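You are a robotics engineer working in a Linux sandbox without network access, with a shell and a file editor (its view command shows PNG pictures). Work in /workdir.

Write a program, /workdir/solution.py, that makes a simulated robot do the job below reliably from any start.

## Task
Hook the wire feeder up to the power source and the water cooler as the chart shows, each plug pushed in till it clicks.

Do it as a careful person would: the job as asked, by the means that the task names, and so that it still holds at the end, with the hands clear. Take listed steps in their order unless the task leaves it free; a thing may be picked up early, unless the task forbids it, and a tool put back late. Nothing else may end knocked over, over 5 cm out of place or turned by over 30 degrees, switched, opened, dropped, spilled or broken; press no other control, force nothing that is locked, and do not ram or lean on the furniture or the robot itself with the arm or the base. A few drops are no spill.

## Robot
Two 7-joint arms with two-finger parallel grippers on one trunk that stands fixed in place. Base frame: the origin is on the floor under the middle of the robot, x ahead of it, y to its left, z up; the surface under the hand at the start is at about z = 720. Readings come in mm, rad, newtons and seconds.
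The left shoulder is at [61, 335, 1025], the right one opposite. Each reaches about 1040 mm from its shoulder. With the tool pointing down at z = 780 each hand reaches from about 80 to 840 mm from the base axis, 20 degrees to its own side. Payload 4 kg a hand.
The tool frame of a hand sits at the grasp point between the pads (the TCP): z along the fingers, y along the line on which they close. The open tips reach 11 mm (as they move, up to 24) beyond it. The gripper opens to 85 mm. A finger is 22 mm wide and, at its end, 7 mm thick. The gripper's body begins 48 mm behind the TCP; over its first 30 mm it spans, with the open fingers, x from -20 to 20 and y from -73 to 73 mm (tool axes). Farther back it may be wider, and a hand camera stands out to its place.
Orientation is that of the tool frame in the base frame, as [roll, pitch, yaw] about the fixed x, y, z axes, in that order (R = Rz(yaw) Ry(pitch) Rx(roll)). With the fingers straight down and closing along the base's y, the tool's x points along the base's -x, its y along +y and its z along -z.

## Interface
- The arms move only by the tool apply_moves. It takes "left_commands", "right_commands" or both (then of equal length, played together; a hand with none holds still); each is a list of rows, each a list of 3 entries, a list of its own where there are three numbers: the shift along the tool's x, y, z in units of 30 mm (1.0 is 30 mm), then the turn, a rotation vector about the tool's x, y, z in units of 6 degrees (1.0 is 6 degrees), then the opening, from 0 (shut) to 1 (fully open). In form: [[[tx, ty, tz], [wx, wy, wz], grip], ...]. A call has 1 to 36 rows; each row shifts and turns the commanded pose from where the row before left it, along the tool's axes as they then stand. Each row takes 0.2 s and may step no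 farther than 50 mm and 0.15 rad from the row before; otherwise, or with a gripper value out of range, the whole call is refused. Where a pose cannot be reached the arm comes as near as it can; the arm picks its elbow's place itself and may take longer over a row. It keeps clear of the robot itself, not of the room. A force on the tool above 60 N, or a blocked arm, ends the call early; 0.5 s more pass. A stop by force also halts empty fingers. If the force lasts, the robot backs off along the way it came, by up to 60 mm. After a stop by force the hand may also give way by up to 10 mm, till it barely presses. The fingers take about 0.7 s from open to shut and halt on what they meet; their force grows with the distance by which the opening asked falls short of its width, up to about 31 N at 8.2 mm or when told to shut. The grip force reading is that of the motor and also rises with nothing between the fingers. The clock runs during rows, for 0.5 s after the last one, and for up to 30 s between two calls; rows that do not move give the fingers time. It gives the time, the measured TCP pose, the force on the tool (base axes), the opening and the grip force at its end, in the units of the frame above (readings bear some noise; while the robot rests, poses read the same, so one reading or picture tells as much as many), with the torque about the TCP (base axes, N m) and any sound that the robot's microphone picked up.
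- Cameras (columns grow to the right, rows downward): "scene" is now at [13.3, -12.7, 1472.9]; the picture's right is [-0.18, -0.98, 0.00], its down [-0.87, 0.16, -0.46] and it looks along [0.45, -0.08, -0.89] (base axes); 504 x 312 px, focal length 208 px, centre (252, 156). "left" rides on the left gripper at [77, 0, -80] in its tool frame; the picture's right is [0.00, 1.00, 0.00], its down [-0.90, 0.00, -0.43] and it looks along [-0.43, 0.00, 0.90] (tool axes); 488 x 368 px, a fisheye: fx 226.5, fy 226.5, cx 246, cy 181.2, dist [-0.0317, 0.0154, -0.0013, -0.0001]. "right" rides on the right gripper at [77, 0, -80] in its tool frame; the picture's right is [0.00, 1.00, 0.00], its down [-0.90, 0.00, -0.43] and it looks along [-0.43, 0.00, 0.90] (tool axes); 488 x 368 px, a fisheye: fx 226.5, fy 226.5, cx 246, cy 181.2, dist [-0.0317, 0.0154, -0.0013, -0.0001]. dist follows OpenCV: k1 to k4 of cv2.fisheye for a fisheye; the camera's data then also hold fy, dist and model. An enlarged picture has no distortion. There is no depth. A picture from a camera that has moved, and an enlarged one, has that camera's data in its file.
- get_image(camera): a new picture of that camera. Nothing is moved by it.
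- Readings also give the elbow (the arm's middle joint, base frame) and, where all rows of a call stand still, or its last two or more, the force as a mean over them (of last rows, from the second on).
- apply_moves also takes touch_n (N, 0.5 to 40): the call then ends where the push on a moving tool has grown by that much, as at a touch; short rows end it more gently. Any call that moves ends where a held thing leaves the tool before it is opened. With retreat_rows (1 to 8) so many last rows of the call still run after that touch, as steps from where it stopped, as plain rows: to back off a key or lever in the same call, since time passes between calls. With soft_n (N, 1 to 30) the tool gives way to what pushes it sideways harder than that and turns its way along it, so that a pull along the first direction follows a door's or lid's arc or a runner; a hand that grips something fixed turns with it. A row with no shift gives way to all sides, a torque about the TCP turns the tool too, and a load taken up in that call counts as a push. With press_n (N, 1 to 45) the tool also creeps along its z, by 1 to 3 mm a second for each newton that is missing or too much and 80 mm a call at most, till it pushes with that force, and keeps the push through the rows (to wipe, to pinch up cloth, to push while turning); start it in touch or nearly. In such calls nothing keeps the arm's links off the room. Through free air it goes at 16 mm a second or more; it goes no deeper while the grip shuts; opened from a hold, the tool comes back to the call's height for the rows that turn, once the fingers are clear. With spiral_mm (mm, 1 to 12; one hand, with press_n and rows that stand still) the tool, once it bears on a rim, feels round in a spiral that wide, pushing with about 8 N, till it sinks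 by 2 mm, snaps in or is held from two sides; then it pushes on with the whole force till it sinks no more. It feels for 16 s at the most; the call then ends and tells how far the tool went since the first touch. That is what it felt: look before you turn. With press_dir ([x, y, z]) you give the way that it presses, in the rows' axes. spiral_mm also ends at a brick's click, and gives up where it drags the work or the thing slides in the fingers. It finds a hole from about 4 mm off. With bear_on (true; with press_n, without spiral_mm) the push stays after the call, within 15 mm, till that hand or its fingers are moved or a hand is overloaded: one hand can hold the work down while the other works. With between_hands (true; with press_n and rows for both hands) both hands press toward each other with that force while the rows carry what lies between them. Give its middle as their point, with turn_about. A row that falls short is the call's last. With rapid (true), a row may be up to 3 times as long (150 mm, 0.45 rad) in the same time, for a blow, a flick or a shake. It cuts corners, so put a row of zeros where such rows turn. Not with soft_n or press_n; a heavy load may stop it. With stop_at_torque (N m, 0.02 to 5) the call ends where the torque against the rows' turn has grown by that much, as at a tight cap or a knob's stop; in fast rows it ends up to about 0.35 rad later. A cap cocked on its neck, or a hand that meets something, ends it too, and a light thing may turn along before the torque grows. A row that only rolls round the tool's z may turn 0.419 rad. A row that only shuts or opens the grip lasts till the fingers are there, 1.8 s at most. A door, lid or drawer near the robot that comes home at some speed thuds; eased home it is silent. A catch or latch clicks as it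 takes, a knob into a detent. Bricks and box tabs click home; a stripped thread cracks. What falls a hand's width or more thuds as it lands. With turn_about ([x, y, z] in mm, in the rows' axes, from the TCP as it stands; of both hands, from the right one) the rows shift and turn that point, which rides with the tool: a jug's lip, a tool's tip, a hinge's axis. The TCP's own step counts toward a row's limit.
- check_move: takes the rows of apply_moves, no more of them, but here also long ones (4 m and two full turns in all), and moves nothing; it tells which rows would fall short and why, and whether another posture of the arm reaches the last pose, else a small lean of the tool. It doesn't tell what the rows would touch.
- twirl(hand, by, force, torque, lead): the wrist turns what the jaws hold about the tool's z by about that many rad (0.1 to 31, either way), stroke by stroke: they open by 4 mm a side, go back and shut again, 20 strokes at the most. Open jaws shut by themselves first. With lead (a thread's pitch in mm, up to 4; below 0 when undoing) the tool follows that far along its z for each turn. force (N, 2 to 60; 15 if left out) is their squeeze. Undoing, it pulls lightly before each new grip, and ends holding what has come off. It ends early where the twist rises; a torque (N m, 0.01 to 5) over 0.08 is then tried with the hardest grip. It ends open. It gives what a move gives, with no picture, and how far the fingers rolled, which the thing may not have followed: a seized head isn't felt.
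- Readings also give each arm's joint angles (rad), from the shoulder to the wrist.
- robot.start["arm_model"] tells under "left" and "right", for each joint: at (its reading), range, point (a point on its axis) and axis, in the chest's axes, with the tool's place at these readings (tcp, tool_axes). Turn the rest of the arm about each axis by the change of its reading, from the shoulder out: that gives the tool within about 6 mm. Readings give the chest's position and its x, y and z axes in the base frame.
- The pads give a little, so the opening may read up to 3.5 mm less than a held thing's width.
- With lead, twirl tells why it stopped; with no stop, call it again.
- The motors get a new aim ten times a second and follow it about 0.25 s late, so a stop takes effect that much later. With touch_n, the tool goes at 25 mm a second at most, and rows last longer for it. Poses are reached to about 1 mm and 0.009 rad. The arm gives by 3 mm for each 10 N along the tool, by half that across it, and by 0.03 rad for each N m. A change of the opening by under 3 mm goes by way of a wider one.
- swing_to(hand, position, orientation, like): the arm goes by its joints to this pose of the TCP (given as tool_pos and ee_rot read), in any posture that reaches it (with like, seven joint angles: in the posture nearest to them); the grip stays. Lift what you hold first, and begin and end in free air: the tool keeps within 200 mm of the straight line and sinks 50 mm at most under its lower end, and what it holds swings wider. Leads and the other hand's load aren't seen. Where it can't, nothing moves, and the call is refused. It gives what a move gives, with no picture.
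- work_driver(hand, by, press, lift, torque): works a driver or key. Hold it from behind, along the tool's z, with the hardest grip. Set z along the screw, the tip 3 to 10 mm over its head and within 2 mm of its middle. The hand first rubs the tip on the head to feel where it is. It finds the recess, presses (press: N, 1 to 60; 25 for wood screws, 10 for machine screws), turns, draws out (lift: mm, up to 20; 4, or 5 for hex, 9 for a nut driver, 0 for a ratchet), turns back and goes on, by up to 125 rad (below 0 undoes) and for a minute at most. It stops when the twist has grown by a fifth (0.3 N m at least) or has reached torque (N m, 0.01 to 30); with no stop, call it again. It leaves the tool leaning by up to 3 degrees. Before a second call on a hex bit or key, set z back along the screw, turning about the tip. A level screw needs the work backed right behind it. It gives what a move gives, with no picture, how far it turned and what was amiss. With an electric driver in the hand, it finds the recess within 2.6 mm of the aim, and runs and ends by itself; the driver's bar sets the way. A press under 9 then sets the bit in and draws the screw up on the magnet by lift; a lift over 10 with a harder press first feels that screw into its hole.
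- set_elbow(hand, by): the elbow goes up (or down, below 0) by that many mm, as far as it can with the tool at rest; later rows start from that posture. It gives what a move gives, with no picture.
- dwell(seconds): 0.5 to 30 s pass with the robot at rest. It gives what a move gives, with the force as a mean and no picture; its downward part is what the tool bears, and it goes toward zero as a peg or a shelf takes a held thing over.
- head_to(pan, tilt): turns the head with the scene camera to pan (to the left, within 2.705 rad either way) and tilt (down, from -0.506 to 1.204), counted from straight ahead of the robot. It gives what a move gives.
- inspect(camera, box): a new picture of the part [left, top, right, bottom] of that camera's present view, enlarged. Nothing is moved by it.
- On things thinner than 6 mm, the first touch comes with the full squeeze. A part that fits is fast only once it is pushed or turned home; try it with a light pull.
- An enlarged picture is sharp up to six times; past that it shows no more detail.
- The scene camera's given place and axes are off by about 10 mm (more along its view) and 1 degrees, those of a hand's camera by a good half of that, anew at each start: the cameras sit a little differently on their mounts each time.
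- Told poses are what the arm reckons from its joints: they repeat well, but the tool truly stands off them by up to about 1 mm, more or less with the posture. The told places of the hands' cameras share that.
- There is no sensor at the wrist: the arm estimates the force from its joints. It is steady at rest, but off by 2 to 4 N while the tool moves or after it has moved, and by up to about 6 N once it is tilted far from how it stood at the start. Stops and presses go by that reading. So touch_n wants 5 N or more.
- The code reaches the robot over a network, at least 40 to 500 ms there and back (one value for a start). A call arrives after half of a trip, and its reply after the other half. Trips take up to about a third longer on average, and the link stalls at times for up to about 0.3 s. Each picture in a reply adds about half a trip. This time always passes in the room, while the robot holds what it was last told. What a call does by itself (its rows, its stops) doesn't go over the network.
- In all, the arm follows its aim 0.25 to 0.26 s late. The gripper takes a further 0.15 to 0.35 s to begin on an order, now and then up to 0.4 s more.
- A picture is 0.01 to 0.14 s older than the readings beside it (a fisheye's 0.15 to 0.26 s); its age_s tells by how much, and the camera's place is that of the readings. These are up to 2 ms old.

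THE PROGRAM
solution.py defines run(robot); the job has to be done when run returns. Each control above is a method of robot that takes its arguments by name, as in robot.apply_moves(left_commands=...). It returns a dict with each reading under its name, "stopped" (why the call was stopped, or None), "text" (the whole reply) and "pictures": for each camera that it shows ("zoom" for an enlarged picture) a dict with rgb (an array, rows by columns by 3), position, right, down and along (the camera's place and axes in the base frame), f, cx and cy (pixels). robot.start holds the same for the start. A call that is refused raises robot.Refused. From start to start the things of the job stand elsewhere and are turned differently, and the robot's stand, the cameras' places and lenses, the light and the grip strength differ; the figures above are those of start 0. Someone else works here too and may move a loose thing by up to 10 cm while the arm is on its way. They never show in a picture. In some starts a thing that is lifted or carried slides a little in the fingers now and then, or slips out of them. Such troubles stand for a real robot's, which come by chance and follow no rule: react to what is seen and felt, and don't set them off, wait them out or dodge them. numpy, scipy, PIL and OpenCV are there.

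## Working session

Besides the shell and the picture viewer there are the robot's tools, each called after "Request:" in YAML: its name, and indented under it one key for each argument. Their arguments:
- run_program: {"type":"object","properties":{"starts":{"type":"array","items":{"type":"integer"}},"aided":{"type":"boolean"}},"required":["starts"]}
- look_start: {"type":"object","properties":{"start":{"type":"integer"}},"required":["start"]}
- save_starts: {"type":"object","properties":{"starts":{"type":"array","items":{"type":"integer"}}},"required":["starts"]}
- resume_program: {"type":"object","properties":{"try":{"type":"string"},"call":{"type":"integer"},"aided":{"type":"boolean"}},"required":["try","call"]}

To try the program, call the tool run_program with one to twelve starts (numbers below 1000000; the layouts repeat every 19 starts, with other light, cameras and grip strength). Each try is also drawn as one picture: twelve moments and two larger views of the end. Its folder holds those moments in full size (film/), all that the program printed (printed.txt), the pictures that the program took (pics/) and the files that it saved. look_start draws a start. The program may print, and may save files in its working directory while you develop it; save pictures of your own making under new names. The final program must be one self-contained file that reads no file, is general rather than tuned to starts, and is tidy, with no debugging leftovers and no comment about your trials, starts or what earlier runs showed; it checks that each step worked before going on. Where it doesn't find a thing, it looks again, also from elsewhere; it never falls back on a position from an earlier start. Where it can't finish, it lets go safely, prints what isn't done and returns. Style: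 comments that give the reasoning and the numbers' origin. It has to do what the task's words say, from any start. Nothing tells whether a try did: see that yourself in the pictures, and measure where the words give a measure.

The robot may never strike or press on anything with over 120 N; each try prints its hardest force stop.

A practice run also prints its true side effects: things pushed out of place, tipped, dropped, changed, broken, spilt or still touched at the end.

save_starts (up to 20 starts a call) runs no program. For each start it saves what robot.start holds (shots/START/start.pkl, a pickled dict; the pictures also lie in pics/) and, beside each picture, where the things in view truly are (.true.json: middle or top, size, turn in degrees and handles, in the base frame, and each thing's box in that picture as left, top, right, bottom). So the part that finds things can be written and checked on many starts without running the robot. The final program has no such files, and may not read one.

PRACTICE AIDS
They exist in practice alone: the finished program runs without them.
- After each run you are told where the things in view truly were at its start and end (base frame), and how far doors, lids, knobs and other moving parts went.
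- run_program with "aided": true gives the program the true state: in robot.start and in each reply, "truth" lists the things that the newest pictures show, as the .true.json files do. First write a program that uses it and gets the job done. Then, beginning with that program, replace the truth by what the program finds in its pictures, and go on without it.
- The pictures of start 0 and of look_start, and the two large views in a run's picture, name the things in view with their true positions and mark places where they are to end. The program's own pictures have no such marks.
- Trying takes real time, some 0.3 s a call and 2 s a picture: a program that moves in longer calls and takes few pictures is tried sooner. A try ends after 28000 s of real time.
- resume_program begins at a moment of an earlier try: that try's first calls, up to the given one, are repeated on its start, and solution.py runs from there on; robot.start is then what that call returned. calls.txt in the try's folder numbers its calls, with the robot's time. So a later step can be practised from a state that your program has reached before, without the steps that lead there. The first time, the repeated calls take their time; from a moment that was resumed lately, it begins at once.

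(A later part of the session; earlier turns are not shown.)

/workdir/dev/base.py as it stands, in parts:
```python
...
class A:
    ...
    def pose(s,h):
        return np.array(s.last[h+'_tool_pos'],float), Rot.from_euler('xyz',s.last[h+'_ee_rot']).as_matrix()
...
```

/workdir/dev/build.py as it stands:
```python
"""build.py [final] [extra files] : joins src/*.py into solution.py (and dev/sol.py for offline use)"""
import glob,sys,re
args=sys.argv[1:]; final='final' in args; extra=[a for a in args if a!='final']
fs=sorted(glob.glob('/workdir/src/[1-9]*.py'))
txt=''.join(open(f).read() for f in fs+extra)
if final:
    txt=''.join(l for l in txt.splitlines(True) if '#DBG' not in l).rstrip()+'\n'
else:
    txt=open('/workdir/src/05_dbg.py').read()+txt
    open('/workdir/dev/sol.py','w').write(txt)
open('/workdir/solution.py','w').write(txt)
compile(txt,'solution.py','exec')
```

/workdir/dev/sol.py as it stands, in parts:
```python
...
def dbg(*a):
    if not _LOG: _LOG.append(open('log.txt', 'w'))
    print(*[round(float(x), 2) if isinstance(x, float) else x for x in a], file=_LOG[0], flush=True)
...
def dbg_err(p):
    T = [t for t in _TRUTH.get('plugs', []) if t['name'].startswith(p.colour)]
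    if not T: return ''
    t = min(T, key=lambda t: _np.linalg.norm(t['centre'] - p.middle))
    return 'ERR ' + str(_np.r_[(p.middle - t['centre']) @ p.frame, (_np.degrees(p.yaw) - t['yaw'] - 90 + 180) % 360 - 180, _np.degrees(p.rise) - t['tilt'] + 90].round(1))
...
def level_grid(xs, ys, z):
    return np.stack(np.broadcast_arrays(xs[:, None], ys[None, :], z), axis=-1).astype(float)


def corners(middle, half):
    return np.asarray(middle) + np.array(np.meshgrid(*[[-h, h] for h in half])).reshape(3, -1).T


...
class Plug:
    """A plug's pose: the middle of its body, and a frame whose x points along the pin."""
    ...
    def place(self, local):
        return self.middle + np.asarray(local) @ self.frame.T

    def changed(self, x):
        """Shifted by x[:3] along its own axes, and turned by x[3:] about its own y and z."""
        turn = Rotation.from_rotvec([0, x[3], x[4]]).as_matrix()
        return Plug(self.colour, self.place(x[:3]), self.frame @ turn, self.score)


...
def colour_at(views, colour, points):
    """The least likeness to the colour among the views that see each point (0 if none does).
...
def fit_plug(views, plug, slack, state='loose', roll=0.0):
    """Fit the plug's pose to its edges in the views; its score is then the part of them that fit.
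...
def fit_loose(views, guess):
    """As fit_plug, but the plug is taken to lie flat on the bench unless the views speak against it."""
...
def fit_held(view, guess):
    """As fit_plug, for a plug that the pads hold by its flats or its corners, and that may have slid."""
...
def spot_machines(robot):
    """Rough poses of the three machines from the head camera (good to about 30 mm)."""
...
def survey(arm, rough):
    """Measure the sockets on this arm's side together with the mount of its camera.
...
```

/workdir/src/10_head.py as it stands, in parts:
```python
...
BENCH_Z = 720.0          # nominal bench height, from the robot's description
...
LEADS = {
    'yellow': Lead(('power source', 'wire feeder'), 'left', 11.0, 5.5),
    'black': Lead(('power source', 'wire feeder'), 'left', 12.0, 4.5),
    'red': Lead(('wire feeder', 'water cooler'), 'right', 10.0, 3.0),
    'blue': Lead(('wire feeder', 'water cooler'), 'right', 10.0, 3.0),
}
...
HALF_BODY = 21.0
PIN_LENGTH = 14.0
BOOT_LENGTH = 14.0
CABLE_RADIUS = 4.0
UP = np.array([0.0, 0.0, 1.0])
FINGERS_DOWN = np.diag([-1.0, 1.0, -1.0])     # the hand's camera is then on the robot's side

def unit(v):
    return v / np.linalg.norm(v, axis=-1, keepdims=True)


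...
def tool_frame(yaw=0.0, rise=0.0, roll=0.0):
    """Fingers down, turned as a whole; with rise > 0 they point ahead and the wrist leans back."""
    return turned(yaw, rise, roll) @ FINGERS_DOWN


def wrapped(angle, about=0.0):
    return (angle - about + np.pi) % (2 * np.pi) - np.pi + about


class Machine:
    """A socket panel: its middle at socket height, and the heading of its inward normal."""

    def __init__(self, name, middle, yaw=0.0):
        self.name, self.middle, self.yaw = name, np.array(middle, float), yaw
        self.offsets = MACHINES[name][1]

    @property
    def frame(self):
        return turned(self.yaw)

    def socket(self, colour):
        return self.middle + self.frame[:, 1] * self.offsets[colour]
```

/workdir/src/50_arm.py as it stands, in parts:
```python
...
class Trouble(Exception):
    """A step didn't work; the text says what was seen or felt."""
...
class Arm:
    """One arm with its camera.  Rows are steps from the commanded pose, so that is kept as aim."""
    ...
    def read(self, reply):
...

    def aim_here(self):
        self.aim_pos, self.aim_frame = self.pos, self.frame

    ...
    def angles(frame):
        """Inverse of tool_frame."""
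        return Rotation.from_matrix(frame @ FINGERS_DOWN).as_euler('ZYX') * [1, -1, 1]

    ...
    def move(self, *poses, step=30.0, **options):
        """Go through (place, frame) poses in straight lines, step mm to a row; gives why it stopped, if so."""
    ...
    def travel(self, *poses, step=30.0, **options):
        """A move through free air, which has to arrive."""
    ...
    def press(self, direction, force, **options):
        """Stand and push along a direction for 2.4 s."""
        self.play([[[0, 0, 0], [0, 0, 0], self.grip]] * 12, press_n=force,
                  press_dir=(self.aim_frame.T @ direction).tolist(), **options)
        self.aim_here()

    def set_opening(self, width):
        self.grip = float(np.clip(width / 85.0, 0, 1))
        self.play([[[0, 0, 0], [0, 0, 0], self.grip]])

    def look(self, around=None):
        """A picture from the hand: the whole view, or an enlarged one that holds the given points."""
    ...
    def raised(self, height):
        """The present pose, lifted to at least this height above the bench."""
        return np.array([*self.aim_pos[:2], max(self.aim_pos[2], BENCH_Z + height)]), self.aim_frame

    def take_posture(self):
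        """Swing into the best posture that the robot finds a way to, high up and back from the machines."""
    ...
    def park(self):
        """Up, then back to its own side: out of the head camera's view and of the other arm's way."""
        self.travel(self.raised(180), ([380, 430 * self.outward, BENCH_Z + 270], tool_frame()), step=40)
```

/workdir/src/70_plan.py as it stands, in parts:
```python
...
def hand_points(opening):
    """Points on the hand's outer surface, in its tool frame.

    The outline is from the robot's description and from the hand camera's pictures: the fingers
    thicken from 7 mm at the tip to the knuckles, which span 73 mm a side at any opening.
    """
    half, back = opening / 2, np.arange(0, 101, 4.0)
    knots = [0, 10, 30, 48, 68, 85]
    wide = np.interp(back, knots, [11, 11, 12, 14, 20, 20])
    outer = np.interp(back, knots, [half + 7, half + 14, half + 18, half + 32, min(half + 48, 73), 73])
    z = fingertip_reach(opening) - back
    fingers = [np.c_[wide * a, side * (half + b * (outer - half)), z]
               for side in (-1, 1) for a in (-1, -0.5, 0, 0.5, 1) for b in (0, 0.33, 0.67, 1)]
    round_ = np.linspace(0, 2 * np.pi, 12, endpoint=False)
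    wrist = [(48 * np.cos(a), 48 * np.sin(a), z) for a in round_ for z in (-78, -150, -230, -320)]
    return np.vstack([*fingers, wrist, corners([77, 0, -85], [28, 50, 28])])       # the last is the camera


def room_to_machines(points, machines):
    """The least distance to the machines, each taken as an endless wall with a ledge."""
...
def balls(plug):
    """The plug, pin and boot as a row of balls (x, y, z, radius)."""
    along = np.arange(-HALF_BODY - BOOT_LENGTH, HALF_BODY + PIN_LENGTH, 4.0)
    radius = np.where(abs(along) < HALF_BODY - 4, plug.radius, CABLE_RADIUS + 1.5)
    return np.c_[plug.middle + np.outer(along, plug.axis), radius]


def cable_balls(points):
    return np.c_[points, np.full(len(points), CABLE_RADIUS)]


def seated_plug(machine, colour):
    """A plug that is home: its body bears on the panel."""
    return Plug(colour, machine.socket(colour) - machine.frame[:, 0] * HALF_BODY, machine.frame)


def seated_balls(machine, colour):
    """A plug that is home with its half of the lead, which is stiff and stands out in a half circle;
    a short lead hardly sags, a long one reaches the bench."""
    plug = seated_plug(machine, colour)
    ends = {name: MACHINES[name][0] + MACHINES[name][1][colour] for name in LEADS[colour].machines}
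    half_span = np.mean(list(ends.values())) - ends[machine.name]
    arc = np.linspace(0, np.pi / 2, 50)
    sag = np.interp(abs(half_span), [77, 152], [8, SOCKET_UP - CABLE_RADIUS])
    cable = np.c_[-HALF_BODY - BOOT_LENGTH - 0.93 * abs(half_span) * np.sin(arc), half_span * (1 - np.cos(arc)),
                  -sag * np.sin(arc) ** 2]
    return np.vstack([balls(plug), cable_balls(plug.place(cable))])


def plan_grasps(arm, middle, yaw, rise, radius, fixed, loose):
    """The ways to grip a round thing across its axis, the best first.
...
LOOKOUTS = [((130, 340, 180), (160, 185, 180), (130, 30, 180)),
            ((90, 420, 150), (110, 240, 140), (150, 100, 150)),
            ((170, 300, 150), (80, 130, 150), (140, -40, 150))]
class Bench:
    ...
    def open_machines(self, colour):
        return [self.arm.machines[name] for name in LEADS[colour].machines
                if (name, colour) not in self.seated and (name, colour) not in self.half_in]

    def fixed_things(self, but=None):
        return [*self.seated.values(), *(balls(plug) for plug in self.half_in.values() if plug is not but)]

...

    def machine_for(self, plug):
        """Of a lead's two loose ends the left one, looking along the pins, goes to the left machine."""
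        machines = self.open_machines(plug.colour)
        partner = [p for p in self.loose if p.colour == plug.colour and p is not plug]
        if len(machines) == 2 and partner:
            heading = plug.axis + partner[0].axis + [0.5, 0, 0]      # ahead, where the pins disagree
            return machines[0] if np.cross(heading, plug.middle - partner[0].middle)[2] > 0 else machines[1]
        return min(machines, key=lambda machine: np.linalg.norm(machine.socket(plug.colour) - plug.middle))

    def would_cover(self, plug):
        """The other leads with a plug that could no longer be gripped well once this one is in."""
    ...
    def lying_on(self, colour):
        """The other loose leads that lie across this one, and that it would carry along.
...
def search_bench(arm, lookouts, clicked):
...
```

View /workdir/v/a.png

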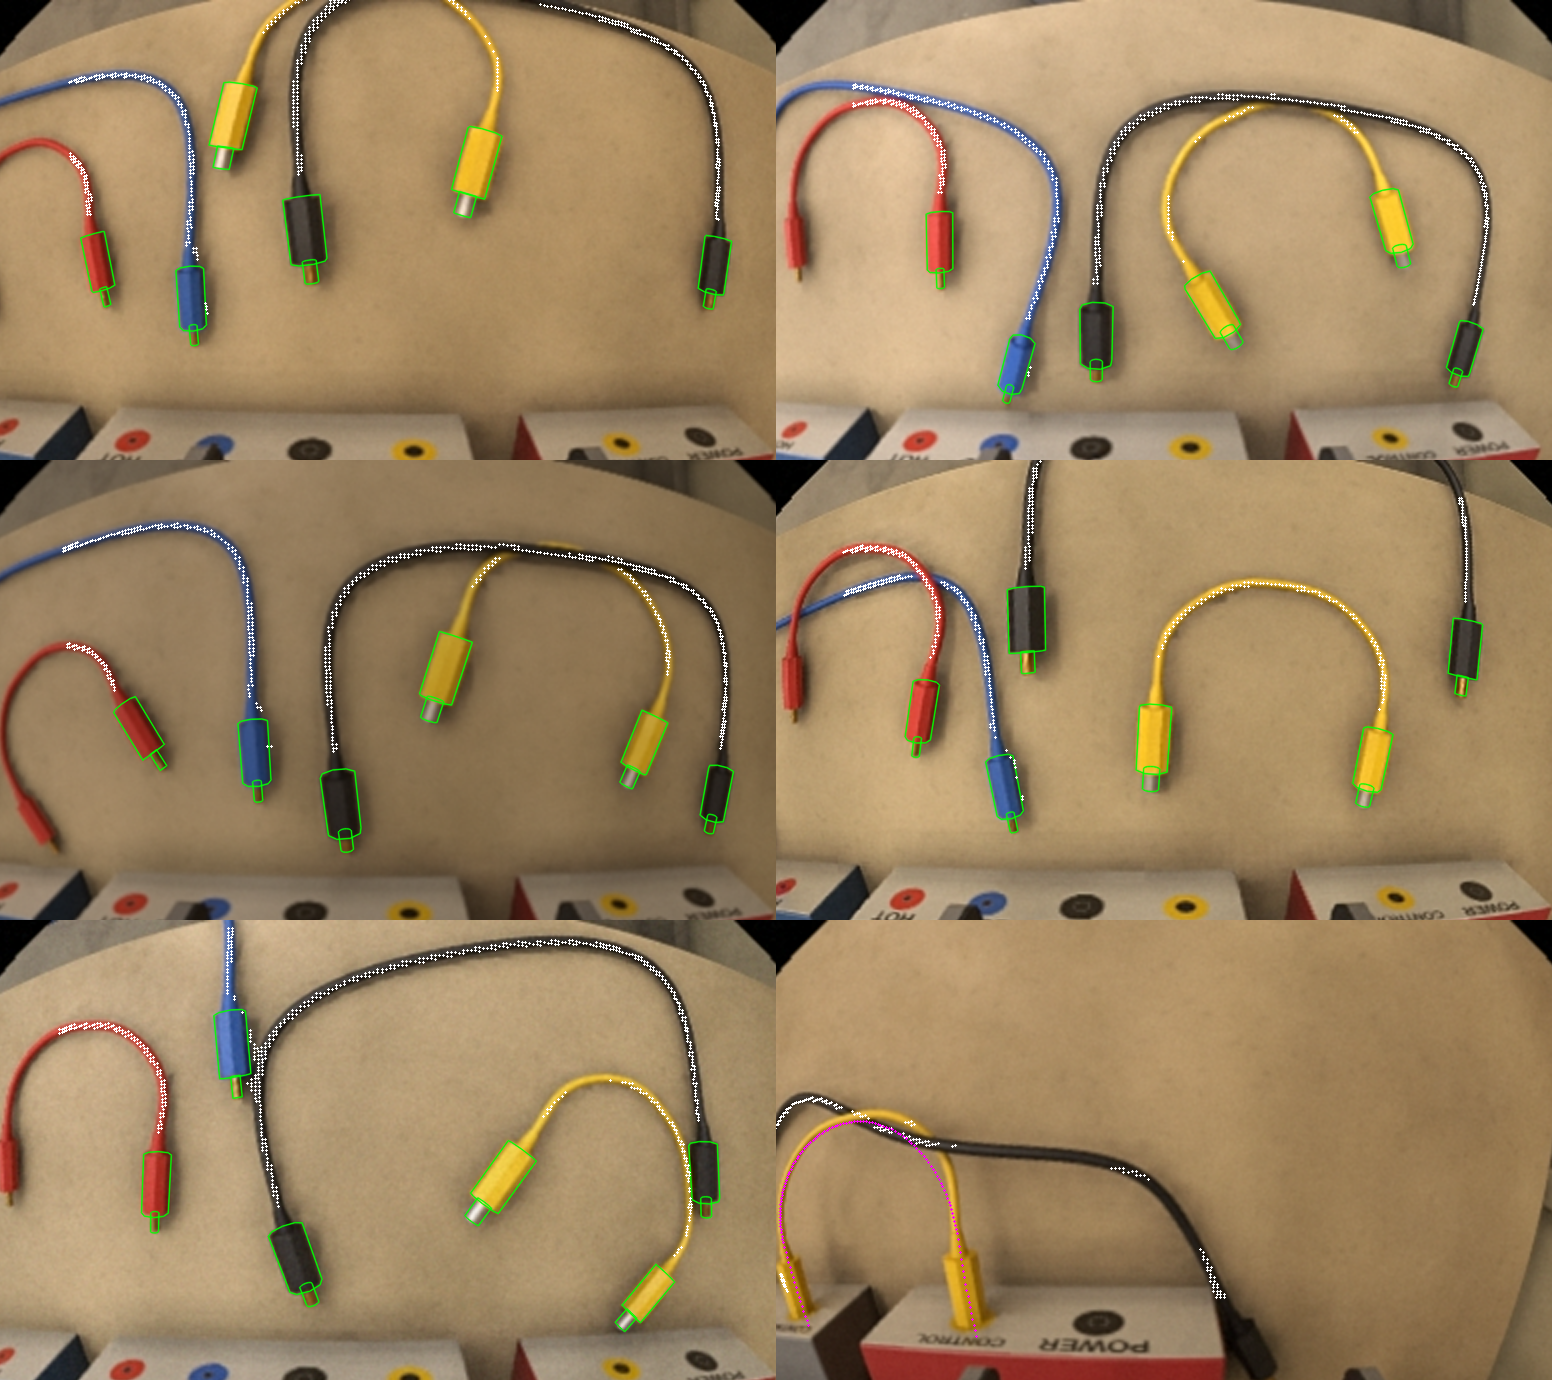

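```bash
cd /workdir && python3 - <<'EOF'
s=open('src/70_plan.py').read()
s=s.replace('''    """A plug that is home with its half of the lead, which is stiff and stands out in a half circle;
    a short lead hardly sags, a long one reaches the bench."""''','''    """A plug that is home, with its half of the lead as far as that hangs in the air.  A lead is stiff
    and stands out in a half circle; a short one hardly sags, a long one reaches the bench."""''')
s=s.replace("    return np.vstack([balls(plug), cable_balls(plug.place(cable))])","    return np.vstack([balls(plug), cable_balls(plug.place(cable[cable[:, 2] > -30]))])")
old=s[s.index("    def fixed_things"):s.index("    def machine_for")]
new='''    def obstacles(self, colour, but=None):
        """The fixed and the loose balls that a hand on this lead has to mind."""
        # While its other end is loose, a lead doesn't stand out in its half circle.
        fixed = [things[things[:, 3] > CABLE_RADIUS] if c == colour else things for (_, c), things in self.seated.items()]
        fixed += [balls(plug) for plug in self.half_in.values() if plug is not but]
        loose = [balls(plug) for plug in self.loose if plug is not but]
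        return fixed, loose + [cable_balls(points) for c, points in self.cables.items() if but or c != colour]

    def grasps(self, plug, seen_as=None, also_fixed=()):
        pose, (fixed, loose) = seen_as or plug, self.obstacles(plug.colour, but=plug)
        return plan_grasps(self.arm, pose.middle, pose.yaw, pose.rise, pose.radius, fixed + list(also_fixed), loose)

'''
s=s.replace(old,new)
open('src/70_plan.py','w').write(s)
EOF
cat > src/80_act.py <<'EOF'
# ---------------------------------------------------------------------------------------------
# Handling a plug
# ---------------------------------------------------------------------------------------------
class Hold:
    """A plug in the fingers, kept in the tool's frame."""

    def __init__(self, arm, plug):
        self.arm, self.colour = arm, plug.colour
        # Shutting the fingers has centred it and laid it along the pads.
        self.middle = (plug.middle - arm.pos) @ arm.frame * [1, 0, 1]
        axis = unit(plug.axis @ arm.frame * [1, 0, 1])
        self.frame = np.c_[axis, [0, 1, 0], np.cross(axis, [0, 1, 0])]

    @property
    def plug(self):
        return Plug(self.colour, self.arm.pos + self.arm.frame @ self.middle, self.arm.frame @ self.frame)

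    def before(self, machine, distance):
        """The tool's pose with the plug in line with its socket and the pin's tip this far from the panel."""
        middle = machine.socket(self.colour) - machine.frame[:, 0] * (distance + HALF_BODY + PIN_LENGTH)
        tool = machine.frame @ self.frame.T
        return middle - tool @ self.middle, tool

    def in_view(self, machine):
        """As before, at the distance from which the camera sees the plug's front against the bare
        panel, below the ring of its own colour."""
        back, _, up = (CAMERA_IN_TOOL - self.middle) @ self.frame * [-1, 1, 1] + [HALF_BODY, 0, -11]
        return self.before(machine, np.clip(28 * back / max(up, 1) - PIN_LENGTH, 20, 80))

    def depth_in(self, machine):
        return (self.plug.tip - machine.socket(self.colour)) @ machine.frame[:, 0]

    def measure(self):
        """See how it really sits; gives how far its tip is from where it was thought to be."""
        if self.arm.width < 2 * self.plug.radius - 3.5:
            raise Trouble(f'the {self.colour} plug is no longer in the fingers')
        before = self.plug
        seen = fit_held(self.arm.look(before.place(corners([0, 0, 0], [48, 24, 16]))), before)
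        dbg('   held', self.colour, seen.score, (seen.middle - before.middle) @ before.frame, np.degrees(seen.rise - before.rise), dbg_err(seen))  #DBG
        if seen.score < 0.4:                     # nothing better is known; the socket will be felt for
            return 0.0
        self.middle, self.frame = (seen.middle - self.arm.pos) @ self.arm.frame, self.arm.frame.T @ seen.frame
        return np.linalg.norm(seen.tip - before.tip)


def short_of(grasp, distance):
    """The hand comes and goes along its fingers, so that it needs no more room than at the grasp."""
    return grasp.pos - distance * grasp.frame[:, 2], grasp.frame


def hover_over(arm, grasp):
    """90 mm short of a grasp the tips clear the plugs that are in, and the camera looks past them."""
    arm.grip = grasp.opening / 85.0
    arm.travel(arm.raised(110), short_of(grasp, 90), step=35)


def close_on(arm, grasp, width, opening=0.0):
    """Go down over a thing, feeling for what may be in the way, and shut the fingers on it."""
    arm.grip = grasp.opening / 85.0
    arm.travel(short_of(grasp, 85), short_of(grasp, 70), step=12)
    arm.move(short_of(grasp, 12), short_of(grasp, 0), step=4, touch_n=8)
    missing = (grasp.pos - arm.pos) @ grasp.frame[:, 2]
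    if missing > 3:
        raise Trouble(f'the fingers met something {missing:.0f} mm short of the grip')
    arm.set_opening(opening)
    if not width - 3.5 < arm.width < width + 3.5:          # the pads give; the corners stand 2 mm proud
        raise Trouble(f'the fingers shut to {arm.width:.0f} mm instead of {width:.0f}')


def take(bench, plug, choice):
    """Grip the plug, after a closer look: somebody may have moved it since the bench was searched."""
    arm = bench.arm
    grasps = bench.grasps(plug)
    if not grasps:
        raise Trouble(f"there's no room to grip the {plug.colour} plug")
    hover_over(arm, grasps[0])
    close = arm.look(corners(plug.middle, [50, 50, 20]))
    # The close picture alone decides where it is; the others only add its height and slope.
    seen = fit_plug([close], fit_loose(bench.views + [close], plug), [6, 6, 0.2, 0.01, 0.2])
    filled = colour_at([close], plug.colour, seen.place(level_grid(np.arange(-17, 18, 2), np.arange(-5, 6, 2), 0))).mean()
    dbg('   close', plug.colour, seen.score, filled, seen.middle, np.degrees([seen.yaw, seen.rise]), dbg_err(seen))  #DBG
    grasps = bench.grasps(plug, seen)
    if seen.score < 0.3 or filled < 0.6 or not grasps:
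        raise Trouble(f"the {plug.colour} plug isn't where it was seen")
    grasp = grasps[min(choice, len(grasps) - 1)]
    dbg('   grasp', grasp.pos, np.degrees(arm.angles(grasp.frame)), grasp.opening, grasp.cost, len(grasps))  #DBG
    close_on(arm, grasp, 2 * plug.radius)
    return Hold(arm, seen)


def carry(bench, hold, machine):
    """Lift the plug and bring it before its socket: low, unless it has to pass over another lead."""
    arm, plug, socket = hold.arm, hold.plug, machine.socket(hold.colour)
    goal, frame = hold.in_view(machine)
    way = np.linspace(plug.middle, goal + frame @ hold.middle, 30)[:, :2]
    height = socket[2]
    for things in bench.obstacles(hold.colour)[0]:
        passed = things[cKDTree(way).query(things[:, :2])[0] < 45]
        height = np.max(passed[:, 2] + passed[:, 3] + 20, initial=height)
    # It comes back from the panel before it turns, as the pin would swing into it.
    back = np.array([min(0.0, socket[0] - 60 - plug.middle[0]), 0, 0])
    start = arm.aim_pos - 15 * arm.aim_frame[:, 2]
    lifted = np.array([*(start + back)[:2], arm.aim_pos[2] + height - plug.middle[2]])
    # A lead weighs little, so 12 N means that it is caught on something.
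    arm.travel((start, arm.aim_frame), (lifted, arm.aim_frame), (goal + (height - socket[2]) * UP, frame),
               (goal, frame), step=10, touch_n=12)


def line_up(hold, machine):
    """Set the plug in line with the socket, once a measurement agrees with how it was thought to sit."""
    arm = hold.arm
    for _ in range(4):
        change = hold.measure()
        pos, frame = hold.before(machine, -PIN_LENGTH)
        if room_to_machines(pos + hand_points(arm.width + 10) @ frame.T, arm.machines) < 0:
            raise Trouble(f'the {hold.colour} plug sits too badly in the fingers')
        if change < 3.0:
            arm.travel(hold.before(machine, 12), hold.before(machine, 5), step=6)
            return
        arm.travel(hold.in_view(machine), step=6)
    raise Trouble(f'the {hold.colour} plug keeps sliding in the fingers')


def push_home(hold, machine):
    """The catch takes about 12 N; from about 28 N on the plug slides in the fingers."""
    for force in (18, 23):
        if hold.arm.heard_click and hold.depth_in(machine) > PIN_LENGTH - 2.5:
            break
        hold.arm.press(machine.frame[:, 0], force)


def insert(hold, machine):
    """Feel the pin into the socket, and push it till it clicks."""
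    arm = hold.arm
    for _ in range(3):
        line_up(hold, machine)
        arm.heard_click = False
        arm.move(hold.before(machine, -8), step=1.5, touch_n=7)
        dbg('   depth', hold.depth_in(machine))  #DBG
        if hold.depth_in(machine) < 4:           # on the rim
            arm.press(machine.frame[:, 0], 18, spiral_mm=5)
        if hold.depth_in(machine) > 4:
            push_home(hold, machine)
        dbg('   depth', hold.depth_in(machine), arm.heard_click)  #DBG
        if arm.heard_click:
            return
        arm.travel((arm.pos - machine.frame[:, 0] * (hold.depth_in(machine) + 8), arm.frame), hold.in_view(machine), step=4)
    raise Trouble(f"the {hold.colour} plug didn't click in at the {machine.name}")


def let_go(arm):
    """Open just enough to free what is held, and draw back along the fingers."""
    if arm.holding:
        arm.set_opening(arm.width + 9)
    arm.aim_here()
    distance = max(0.0, BENCH_Z + 130 - arm.pos[2]) / -arm.frame[2, 2]
    arm.move((arm.pos - distance * arm.frame[:, 2], arm.frame), step=12)


def put_down(arm):
    """After trouble: lay what is still held on the open bench, and let go."""
    if arm.holding and arm.pos[2] > BENCH_Z + 45:
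        clear = np.array([min(arm.pos[0], arm.machines['wire feeder'].middle[0] - 110), *arm.pos[1:]])
        arm.aim_here()
        if not arm.move((clear, arm.frame), step=5, touch_n=10):
            arm.move(([*clear[:2], BENCH_Z + 29], arm.frame), step=4, touch_n=6)
    let_go(arm)


def gap_at(arm, machine, colour):
    """How far the plug's body stands off the panel, seen from above; None if no plug is there."""
    home = seated_plug(machine, colour)
    arm.travel(arm.raised(130), (home.place([-5, 0, 80]), tool_frame(machine.yaw)))
    view = arm.look(corners(home.middle - 12 * home.axis, [42, 35, 15]))
    best = max((fit_plug([view], home.changed(np.array([-out, 0, 0, 0, 0])), [6, 2, 0.2, 0.005, 0.03], 'seated')
                for out in (0, 8)), key=lambda plug: plug.score)
    gap = (home.middle - best.middle) @ home.axis
    dbg('   gap', machine.name, colour, gap, best.score, dbg_err(best))  #DBG
    return gap if best.score > 0.45 else None


def pull_clear(bench, colour, end):
    """Draw the end of a lead whose plug can't be gripped, or seen, into the open by its cable."""
    arm, points = bench.arm, bench.cables[colour]
    options = []
    for point in points[np.argsort(np.linalg.norm(points - end, axis=1))][:150:6]:
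        near = points[np.linalg.norm(points - point, axis=1) < 13]
        if len(near) >= 7:
            direction = np.linalg.svd(near - near.mean(0))[2][0]
            grasps = plan_grasps(arm, near.mean(0), wrapped(2 * np.arctan2(direction[1], direction[0])) / 2, 0.0,
                                 CABLE_RADIUS, *bench.obstacles(colour))
            options += [(grasp.cost + np.linalg.norm(point - end) / 8, grasp) for grasp in grasps[:1]]
    if not options:
        raise Trouble(f'neither the {colour} plug nor its cable can be gripped')
    grasp = min(options, key=lambda option: option[0])[1]
    dbg('   cable grasp', grasp.pos, np.degrees(arm.angles(grasp.frame)), grasp.opening, grasp.cost)  #DBG
    hover_over(arm, grasp)
    close_on(arm, grasp, 2 * CABLE_RADIUS, opening=2.0)
    # Toward the open bench before this lead's sockets, more gently than would pull a plug out.
    open_bench = np.mean([arm.machines[name].socket(colour) for name in LEADS[colour].machines], axis=0) - [230, 0, 0]
    pull = (open_bench - grasp.pos) * [1, 0.5, 0]
    pull *= min(1.0, 90 / np.linalg.norm(pull))
    yaw, rise, roll = arm.angles(grasp.frame)
    arm.move((grasp.pos + 4 * UP, grasp.frame), (grasp.pos + pull + 4 * UP, tool_frame(yaw / 2, rise, roll)),
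             step=4, touch_n=7)
    let_go(arm)


EOF
cat > src/90_job.py <<'EOF'
# ---------------------------------------------------------------------------------------------
# The job
# ---------------------------------------------------------------------------------------------
GAP_LIMIT = 1.8          # the catch acts in the last 4 mm, and the gap is measured to about 0.5 mm


class Job:
    def __init__(self, robot):
        self.robot = robot
        self.arms = [Arm(robot, 'left'), Arm(robot, 'right')]
        self.sockets = [(name, colour) for colour, lead in LEADS.items() for name in lead.machines]
        self.clicked = set()
        self.setbacks = dict.fromkeys(LEADS, 0)

    def open_sockets(self, arm):
        return [s for s in self.sockets if s[1] in arm.colours and s not in self.clicked]

    def connect(self, bench, plug, machine):
        arm = bench.arm
        dbg('connect', plug.colour, machine.name)  #DBG
        hold = take(bench, plug, self.setbacks[plug.colour] % 3)
        if plug in bench.half_in.values():
            arm.heard_click = False
            push_home(hold, machine)
        else:
            carry(bench, hold, machine)
            insert(hold, machine)
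        let_go(arm)
        gap = gap_at(arm, machine, plug.colour)
        if gap is None or gap > GAP_LIMIT:
            raise Trouble(f"the {plug.colour} plug isn't seen home in the {machine.name}")
        self.clicked.add((machine.name, plug.colour))
        self.setbacks[plug.colour] = 0

    def choose(self, bench, patient, looked_again):
        """The best next thing to do, as a lead and an action; None if the other arm has to go first."""
        arm = bench.arm
        for (name, colour), plug in bench.half_in.items():
            if colour in arm.colours:
                return colour, lambda: self.connect(bench, plug, arm.machines[name])
        own = [plug for plug in bench.loose if plug.colour in arm.colours]
        # A plug that is out of reach or out of sight is fetched first, while its lead still lies free.
        for plug in own:
            if not bench.grasps(plug) or self.setbacks[plug.colour] % 4 == 3:
                self.setbacks[plug.colour] += 1
                return plug.colour, lambda: pull_clear(bench, plug.colour, plug.place([-HALF_BODY - BOOT_LENGTH, 0, 0]))
        for colour in arm.colours:
            seen = [plug.middle for plug in own if plug.colour == colour]
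            if len(seen) < len(bench.open_machines(colour)):
                if not looked_again:
                    raise Trouble(f"a {colour} plug isn't seen")
                seen += [things[0, :3] for (_, c), things in bench.seated.items() if c == colour]
                cable = bench.cables[colour]
                if len(cable) and self.setbacks[colour] % 4 < 2:
                    # The lost end is the part of the cable farthest from the known end.
                    end = cable[np.argmax(np.linalg.norm(cable - (seen or [cable.mean(0)])[0], axis=1))]
                    self.setbacks[colour] += 1
                    return colour, lambda: pull_clear(bench, colour, end)
        if not own:
            raise Trouble(f'no loose plug is seen on the {arm.side}')

        on_top = {colour: bench.lying_on(colour) for colour in {plug.colour for plug in own}}
        covered = {plug: bench.would_cover(plug) for plug in own}
        begun = {colour for _, colour in self.clicked}
        # A lead that is begun is finished; an upper lead goes before the one under it; a plug goes
        # before another covers it; the short leads go before the long ones round them; and the
        # feeder's end goes first, as the other end then swings outward, away from its neighbours.
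        plug = min(own, key=lambda p: (p.colour not in begun, len(on_top[p.colour]), len(covered[p]),
                                       arm.colours.index(p.colour), bench.machine_for(p) is not bench.feeder))
        dbg('   choose', [(p.colour, bench.machine_for(p).name[:5], on_top[p.colour], covered[p]) for p in own])  #DBG
        if patient and (on_top[plug.colour] | covered[plug]) - set(arm.colours):
            return None
        return plug.colour, lambda: self.connect(bench, plug, bench.machine_for(plug))

    def work(self, arm, patient):
        """Fill this arm's sockets; after a setback it searches from other places."""
        in_a_row = 0
        for _ in range(12):
            if not self.open_sockets(arm) or in_a_row == 4:
                return
            colour = None
            try:
                bench = search_bench(arm, LOOKOUTS[in_a_row % len(LOOKOUTS)], self.clicked)
                choice = self.choose(bench, patient, looked_again=in_a_row > 0)
                if choice is None:
                    dbg('yield')  #DBG
                    return
                colour, action = choice
                action()
                in_a_row = 0
            except Trouble as trouble:
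                print(f'Trying again: {trouble}.')
                dbg('TROUBLE', trouble)  #DBG
                put_down(arm)
                in_a_row += 1
                if colour:
                    self.setbacks[colour] += 1

    def check(self, arm):
        """Look at this arm's plugs once more, as the work since may have pulled on their leads."""
        for name, colour in sorted((s for s in self.clicked if s[1] in arm.colours),
                                   key=lambda s: arm.outward * arm.machines[s[0]].socket(s[1])[1]):
            gap = gap_at(arm, arm.machines[name], colour)
            if gap is None or gap > GAP_LIMIT:
                self.clicked.remove((name, colour))

    def do(self):
        for arm in self.arms:
            arm.take_posture()
            arm.park()
        rough = spot_machines(self.robot)
        for round_ in range(4):
            for arm in self.arms:
                if self.open_sockets(arm):
                    if not arm.machines:
                        survey(arm, rough)
                    self.work(arm, patient=round_ == 0)
                    arm.park()
            if len(self.clicked) == len(self.sockets):
                for arm in self.arms[::-1]:
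                    self.check(arm)
                    arm.park()
                if len(self.clicked) == len(self.sockets):
                    return


def run(robot):
    job = Job(robot)
    job.do()
    missing = [f'{colour} at the {name}' for name, colour in job.sockets if (name, colour) not in job.clicked]
    print('Not plugged in: ' + ', '.join(missing) + '.' if missing else 'All eight plugs are clicked in.')
EOF
python3 - <<'EOF'
s=open('/workdir/src/50_arm.py').read()
s=s.replace('''    def aim_here(self):''','''    @property
    def holding(self):
        return self.width > 85 * self.grip + 2

    def aim_here(self):''')
open('/workdir/src/50_arm.py','w').write(s)
s=open('/workdir/src/10_head.py').read()
s=s.replace("FINGERS_DOWN = np.diag","CAMERA_IN_TOOL = np.array([77.0, 0.0, -80.0])\nFINGERS_DOWN = np.diag")
open('/workdir/src/10_head.py','w').write(s)
s=open('/workdir/src/70_plan.py').read()
s=s.replace("corners([77, 0, -85], [28, 50, 28])])       # the last is the camera","corners(CAMERA_IN_TOOL, [28, 50, 30])])")
open('/workdir/src/70_plan.py','w').write(s)
EOF
python3 dev/build.py && python3 dev/t_bench.py 008_start34:30,31 008_start22:29,30 008_start31:30,31 008_start25:29,30 | grep -v "^   [a-z]* \["
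```

```text
008_start34:30,31 t2.1
   lying on red {'black': 1, 'yellow': 0, 'blue': 3}
   lying on blue {'black': 6, 'yellow': 0, 'red': 25}
008_start22:29,30 t2.1
   lying on red {'black': 0, 'yellow': 0, 'blue': 0}
   lying on blue {'black': 14, 'yellow': 0, 'red': 0}
008_start31:30,31 t2.1
   lying on red {'black': 0, 'yellow': 0, 'blue': 0}
   lying on blue {'black': 8, 'yellow': 0, 'red': 0}
008_start25:29,30 t2.2
   lying on red {'black': 0, 'blue': 0}
   lying on blue {'black': 9, 'red': 0}
```

Request:
run_program:
  starts: [14,12,15,3]
  aided: true

```text
start 14: the program ran to its end; ended at 583 s after 270 calls; force stops 0; side effects: none; picture: runs/012_start14/film.png
truly, at the start (base frame, mm): black power lead middle [351.0, 236.0, 727.0]; black power lead plug middle [484.0, 396.0, 731.0], turned -87.0 degrees; black power lead plug middle [476.0, 90.0, 731.0], turned -85.0 degrees; yellow control lead middle [335.0, 141.0, 724.0]; yellow control lead plug middle [432.0, 197.0, 730.0], turned -103.0 degrees; yellow control lead plug middle [398.0, 45.0, 730.0], turned -106.0 degrees; blue hose middle [378.0, -137.0, 724.0]; blue hose plug middle [496.0, -300.0, 729.0], turned -95.0 degrees; blue hose plug middle [520.0, 4.0, 729.0], turned -95.0 degrees; red hose middle [409.0, -157.0, 725.0]; red hose plug middle [495.0, -230.0, 729.0], turned -87.0 degrees; red hose plug middle [487.0, -75.0, 729.0], turned -87.0 degrees; hook-up chart middle [770.0, 45.0, 960.0], turned -94.0 degrees
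truly, at the end (base frame, mm): black power lead middle [485.0, 261.0, 760.0]; black power lead plug middle [594.0, 396.0, 770.0], turned -91.0 degrees; black power lead plug middle [594.0, 90.0, 770.0], turned -91.0 degrees; yellow control lead middle [511.0, 235.0, 763.0]; yellow control lead plug middle [594.0, 315.0, 770.0], turned -90.0 degrees; yellow control lead plug middle [594.0, 160.0, 770.0], turned -90.0 degrees; blue hose middle [468.0, -133.0, 743.0]; blue hose plug middle [594.0, -285.0, 770.0], turned -90.0 degrees; blue hose plug middle [594.0, 20.0, 770.0], turned -90.0 degrees; red hose middle [512.0, -127.0, 765.0]; red hose plug middle [594.0, -205.0, 770.0], turned -90.0 degrees; red hose plug middle [594.0, -50.0, 770.0], turned -90.0 degrees
Trying again: a black plug isn't seen.
All eight plugs are clicked in.

start 12: the program ran to its end; ended at 489 s after 258 calls; force stops 0; side effects: none; picture: runs/012_start12/film.png
truly, at the start (base frame, mm): black power lead middle [518.0, 257.0, 727.0]; black power lead plug middle [641.0, 418.0, 731.0], turned -86.0 degrees; black power lead plug middle [653.0, 114.0, 731.0], turned -86.0 degrees; yellow control lead middle [503.0, 281.0, 724.0]; yellow control lead plug middle [604.0, 332.0, 730.0], turned -107.0 degrees; yellow control lead plug middle [561.0, 183.0, 730.0], turned -107.0 degrees; blue hose middle [482.0, -93.0, 724.0]; blue hose plug middle [609.0, -248.0, 729.0], turned -91.0 degrees; blue hose plug middle [615.0, 57.0, 729.0], turned -91.0 degrees; red hose middle [556.0, -139.0, 725.0]; red hose plug middle [664.0, -170.0, 729.0], turned -62.0 degrees; red hose plug middle [593.0, -33.0, 729.0], turned -63.0 degrees
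truly, at the end (base frame, mm): black power lead middle [568.0, 241.0, 746.0]; black power lead plug middle [694.0, 395.0, 770.0], turned -90.0 degrees; black power lead plug middle [694.0, 90.0, 770.0], turned -90.0 degrees; yellow control lead middle [612.0, 237.0, 763.0]; yellow control lead plug middle [694.0, 315.0, 770.0], turned -90.0 degrees; yellow control lead plug middle [694.0, 160.0, 770.0], turned -90.0 degrees; blue hose middle [568.0, -132.0, 743.0]; blue hose plug middle [695.0, -285.0, 770.0], turned -90.0 degrees; blue hose plug middle [694.0, 20.0, 770.0], turned -90.0 degrees; red hose middle [612.0, -127.0, 765.0]; red hose plug middle [694.0, -205.0, 770.0], turned -90.0 degrees; red hose plug middle [694.0, -50.0, 770.0], turned -90.0 degrees
All eight plugs are clicked in.

start 15: the program crashed; ended at 217 s after 122 calls; force stops 0; side effects: none; picture: runs/012_start15/film.png
truly, at the start (base frame, mm): black power lead middle [253.0, 165.0, 721.0]; black power lead plug middle [385.0, 315.0, 731.0], turned -91.0 degrees; black power lead plug middle [379.0, 10.0, 731.0], turned -91.0 degrees; yellow control lead middle [385.0, 174.0, 724.0]; yellow control lead plug middle [473.0, 245.0, 730.0], turned -94.0 degrees; yellow control lead plug middle [461.0, 90.0, 730.0], turned -94.0 degrees; blue hose middle [374.0, -177.0, 724.0]; blue hose plug middle [514.0, -321.0, 729.0], turned -86.0 degrees; blue hose plug middle [493.0, -16.0, 729.0], turned -86.0 degrees; red hose middle [333.0, -117.0, 731.0]; red hose plug middle [392.0, -209.0, 730.0], turned -103.0 degrees; red hose plug middle [433.0, -75.0, 730.0], turned -112.0 degrees; hook-up chart middle [722.0, 29.0, 960.0], turned -89.0 degrees
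truly, at the end (base frame, mm): black power lead middle [417.0, 192.0, 746.0]; black power lead plug middle [544.0, 345.0, 770.0], turned -90.0 degrees; black power lead plug middle [544.0, 40.0, 769.0], turned -90.0 degrees; yellow control lead middle [462.0, 187.0, 764.0]; yellow control lead plug middle [544.0, 265.0, 770.0], turned -90.0 degrees; yellow control lead plug middle [544.0, 110.0, 770.0], turned -90.0 degrees; blue hose middle [374.0, -177.0, 724.0]; blue hose plug middle [514.0, -321.0, 729.0], turned -86.0 degrees; blue hose plug middle [493.0, -16.0, 729.0], turned -86.0 degrees; red hose middle [333.0, -117.0, 731.0]; red hose plug middle [392.0, -209.0, 730.0], turned -103.0 degrees; red hose plug middle [433.0, -75.0, 730.0], turned -112.0 degrees; hook-up chart middle [722.0, 29.0, 960.0], turned -89.0 degrees
Traceback (most recent call last):
  File "solution.py", line 1348, in run
    job.do()
    ~~~~~~^^
  File "solution.py", line 1335, in do
    survey(arm, rough)
    ~~~~~~^^^^^^^^^^^^
  File "solution.py", line 773, in survey
    raise Trouble(f"the {arm.side} hand's camera didn't find the sockets")
<run_path>.Trouble: the right hand's camera didn't find the sockets

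start 3: the program crashed; ended at 221 s after 129 calls; force stops 0; side effects: none; picture: runs/012_start3/film.png
truly, at the start (base frame, mm): black power lead middle [522.0, 203.0, 727.0]; black power lead plug middle [657.0, 348.0, 731.0], turned -93.0 degrees; black power lead plug middle [647.0, 44.0, 731.0], turned -93.0 degrees; yellow control lead middle [518.0, 153.0, 724.0]; yellow control lead plug middle [558.0, 256.0, 730.0], turned -65.0 degrees; yellow control lead plug middle [625.0, 127.0, 730.0], turned -59.0 degrees; blue hose middle [492.0, -112.0, 724.0]; blue hose plug middle [553.0, -302.0, 729.0], turned -113.0 degrees; blue hose plug middle [670.0, -21.0, 729.0], turned -113.0 degrees; red hose middle [480.0, -135.0, 725.0]; red hose plug middle [552.0, -222.0, 729.0], turned -97.0 degrees; red hose plug middle [571.0, -68.0, 729.0], turned -97.0 degrees
truly, at the end (base frame, mm): black power lead middle [567.0, 193.0, 748.0]; black power lead plug middle [694.0, 345.0, 770.0], turned -90.0 degrees; black power lead plug middle [694.0, 40.0, 770.0], turned -90.0 degrees; yellow control lead middle [612.0, 187.0, 764.0]; yellow control lead plug middle [694.0, 265.0, 770.0], turned -90.0 degrees; yellow control lead plug middle [694.0, 110.0, 770.0], turned -90.0 degrees; blue hose middle [492.0, -112.0, 724.0]; blue hose plug middle [553.0, -302.0, 729.0], turned -113.0 degrees; blue hose plug middle [670.0, -21.0, 729.0], turned -113.0 degrees; red hose middle [480.0, -135.0, 725.0]; red hose plug middle [552.0, -222.0, 729.0], turned -97.0 degrees; red hose plug middle [571.0, -68.0, 729.0], turned -97.0 degrees; hook-up chart middle [865.0, 24.0, 960.0], turned -90.0 degrees
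Traceback (most recent call last):
  File "solution.py", line 1348, in run
    job.do()
    ~~~~~~^^
  File "solution.py", line 1335, in do
    survey(arm, rough)
    ~~~~~~^^^^^^^^^^^^
  File "solution.py", line 773, in survey
    raise Trouble(f"the {arm.side} hand's camera didn't find the sockets")
<run_path>.Trouble: the right hand's camera didn't find the sockets
```

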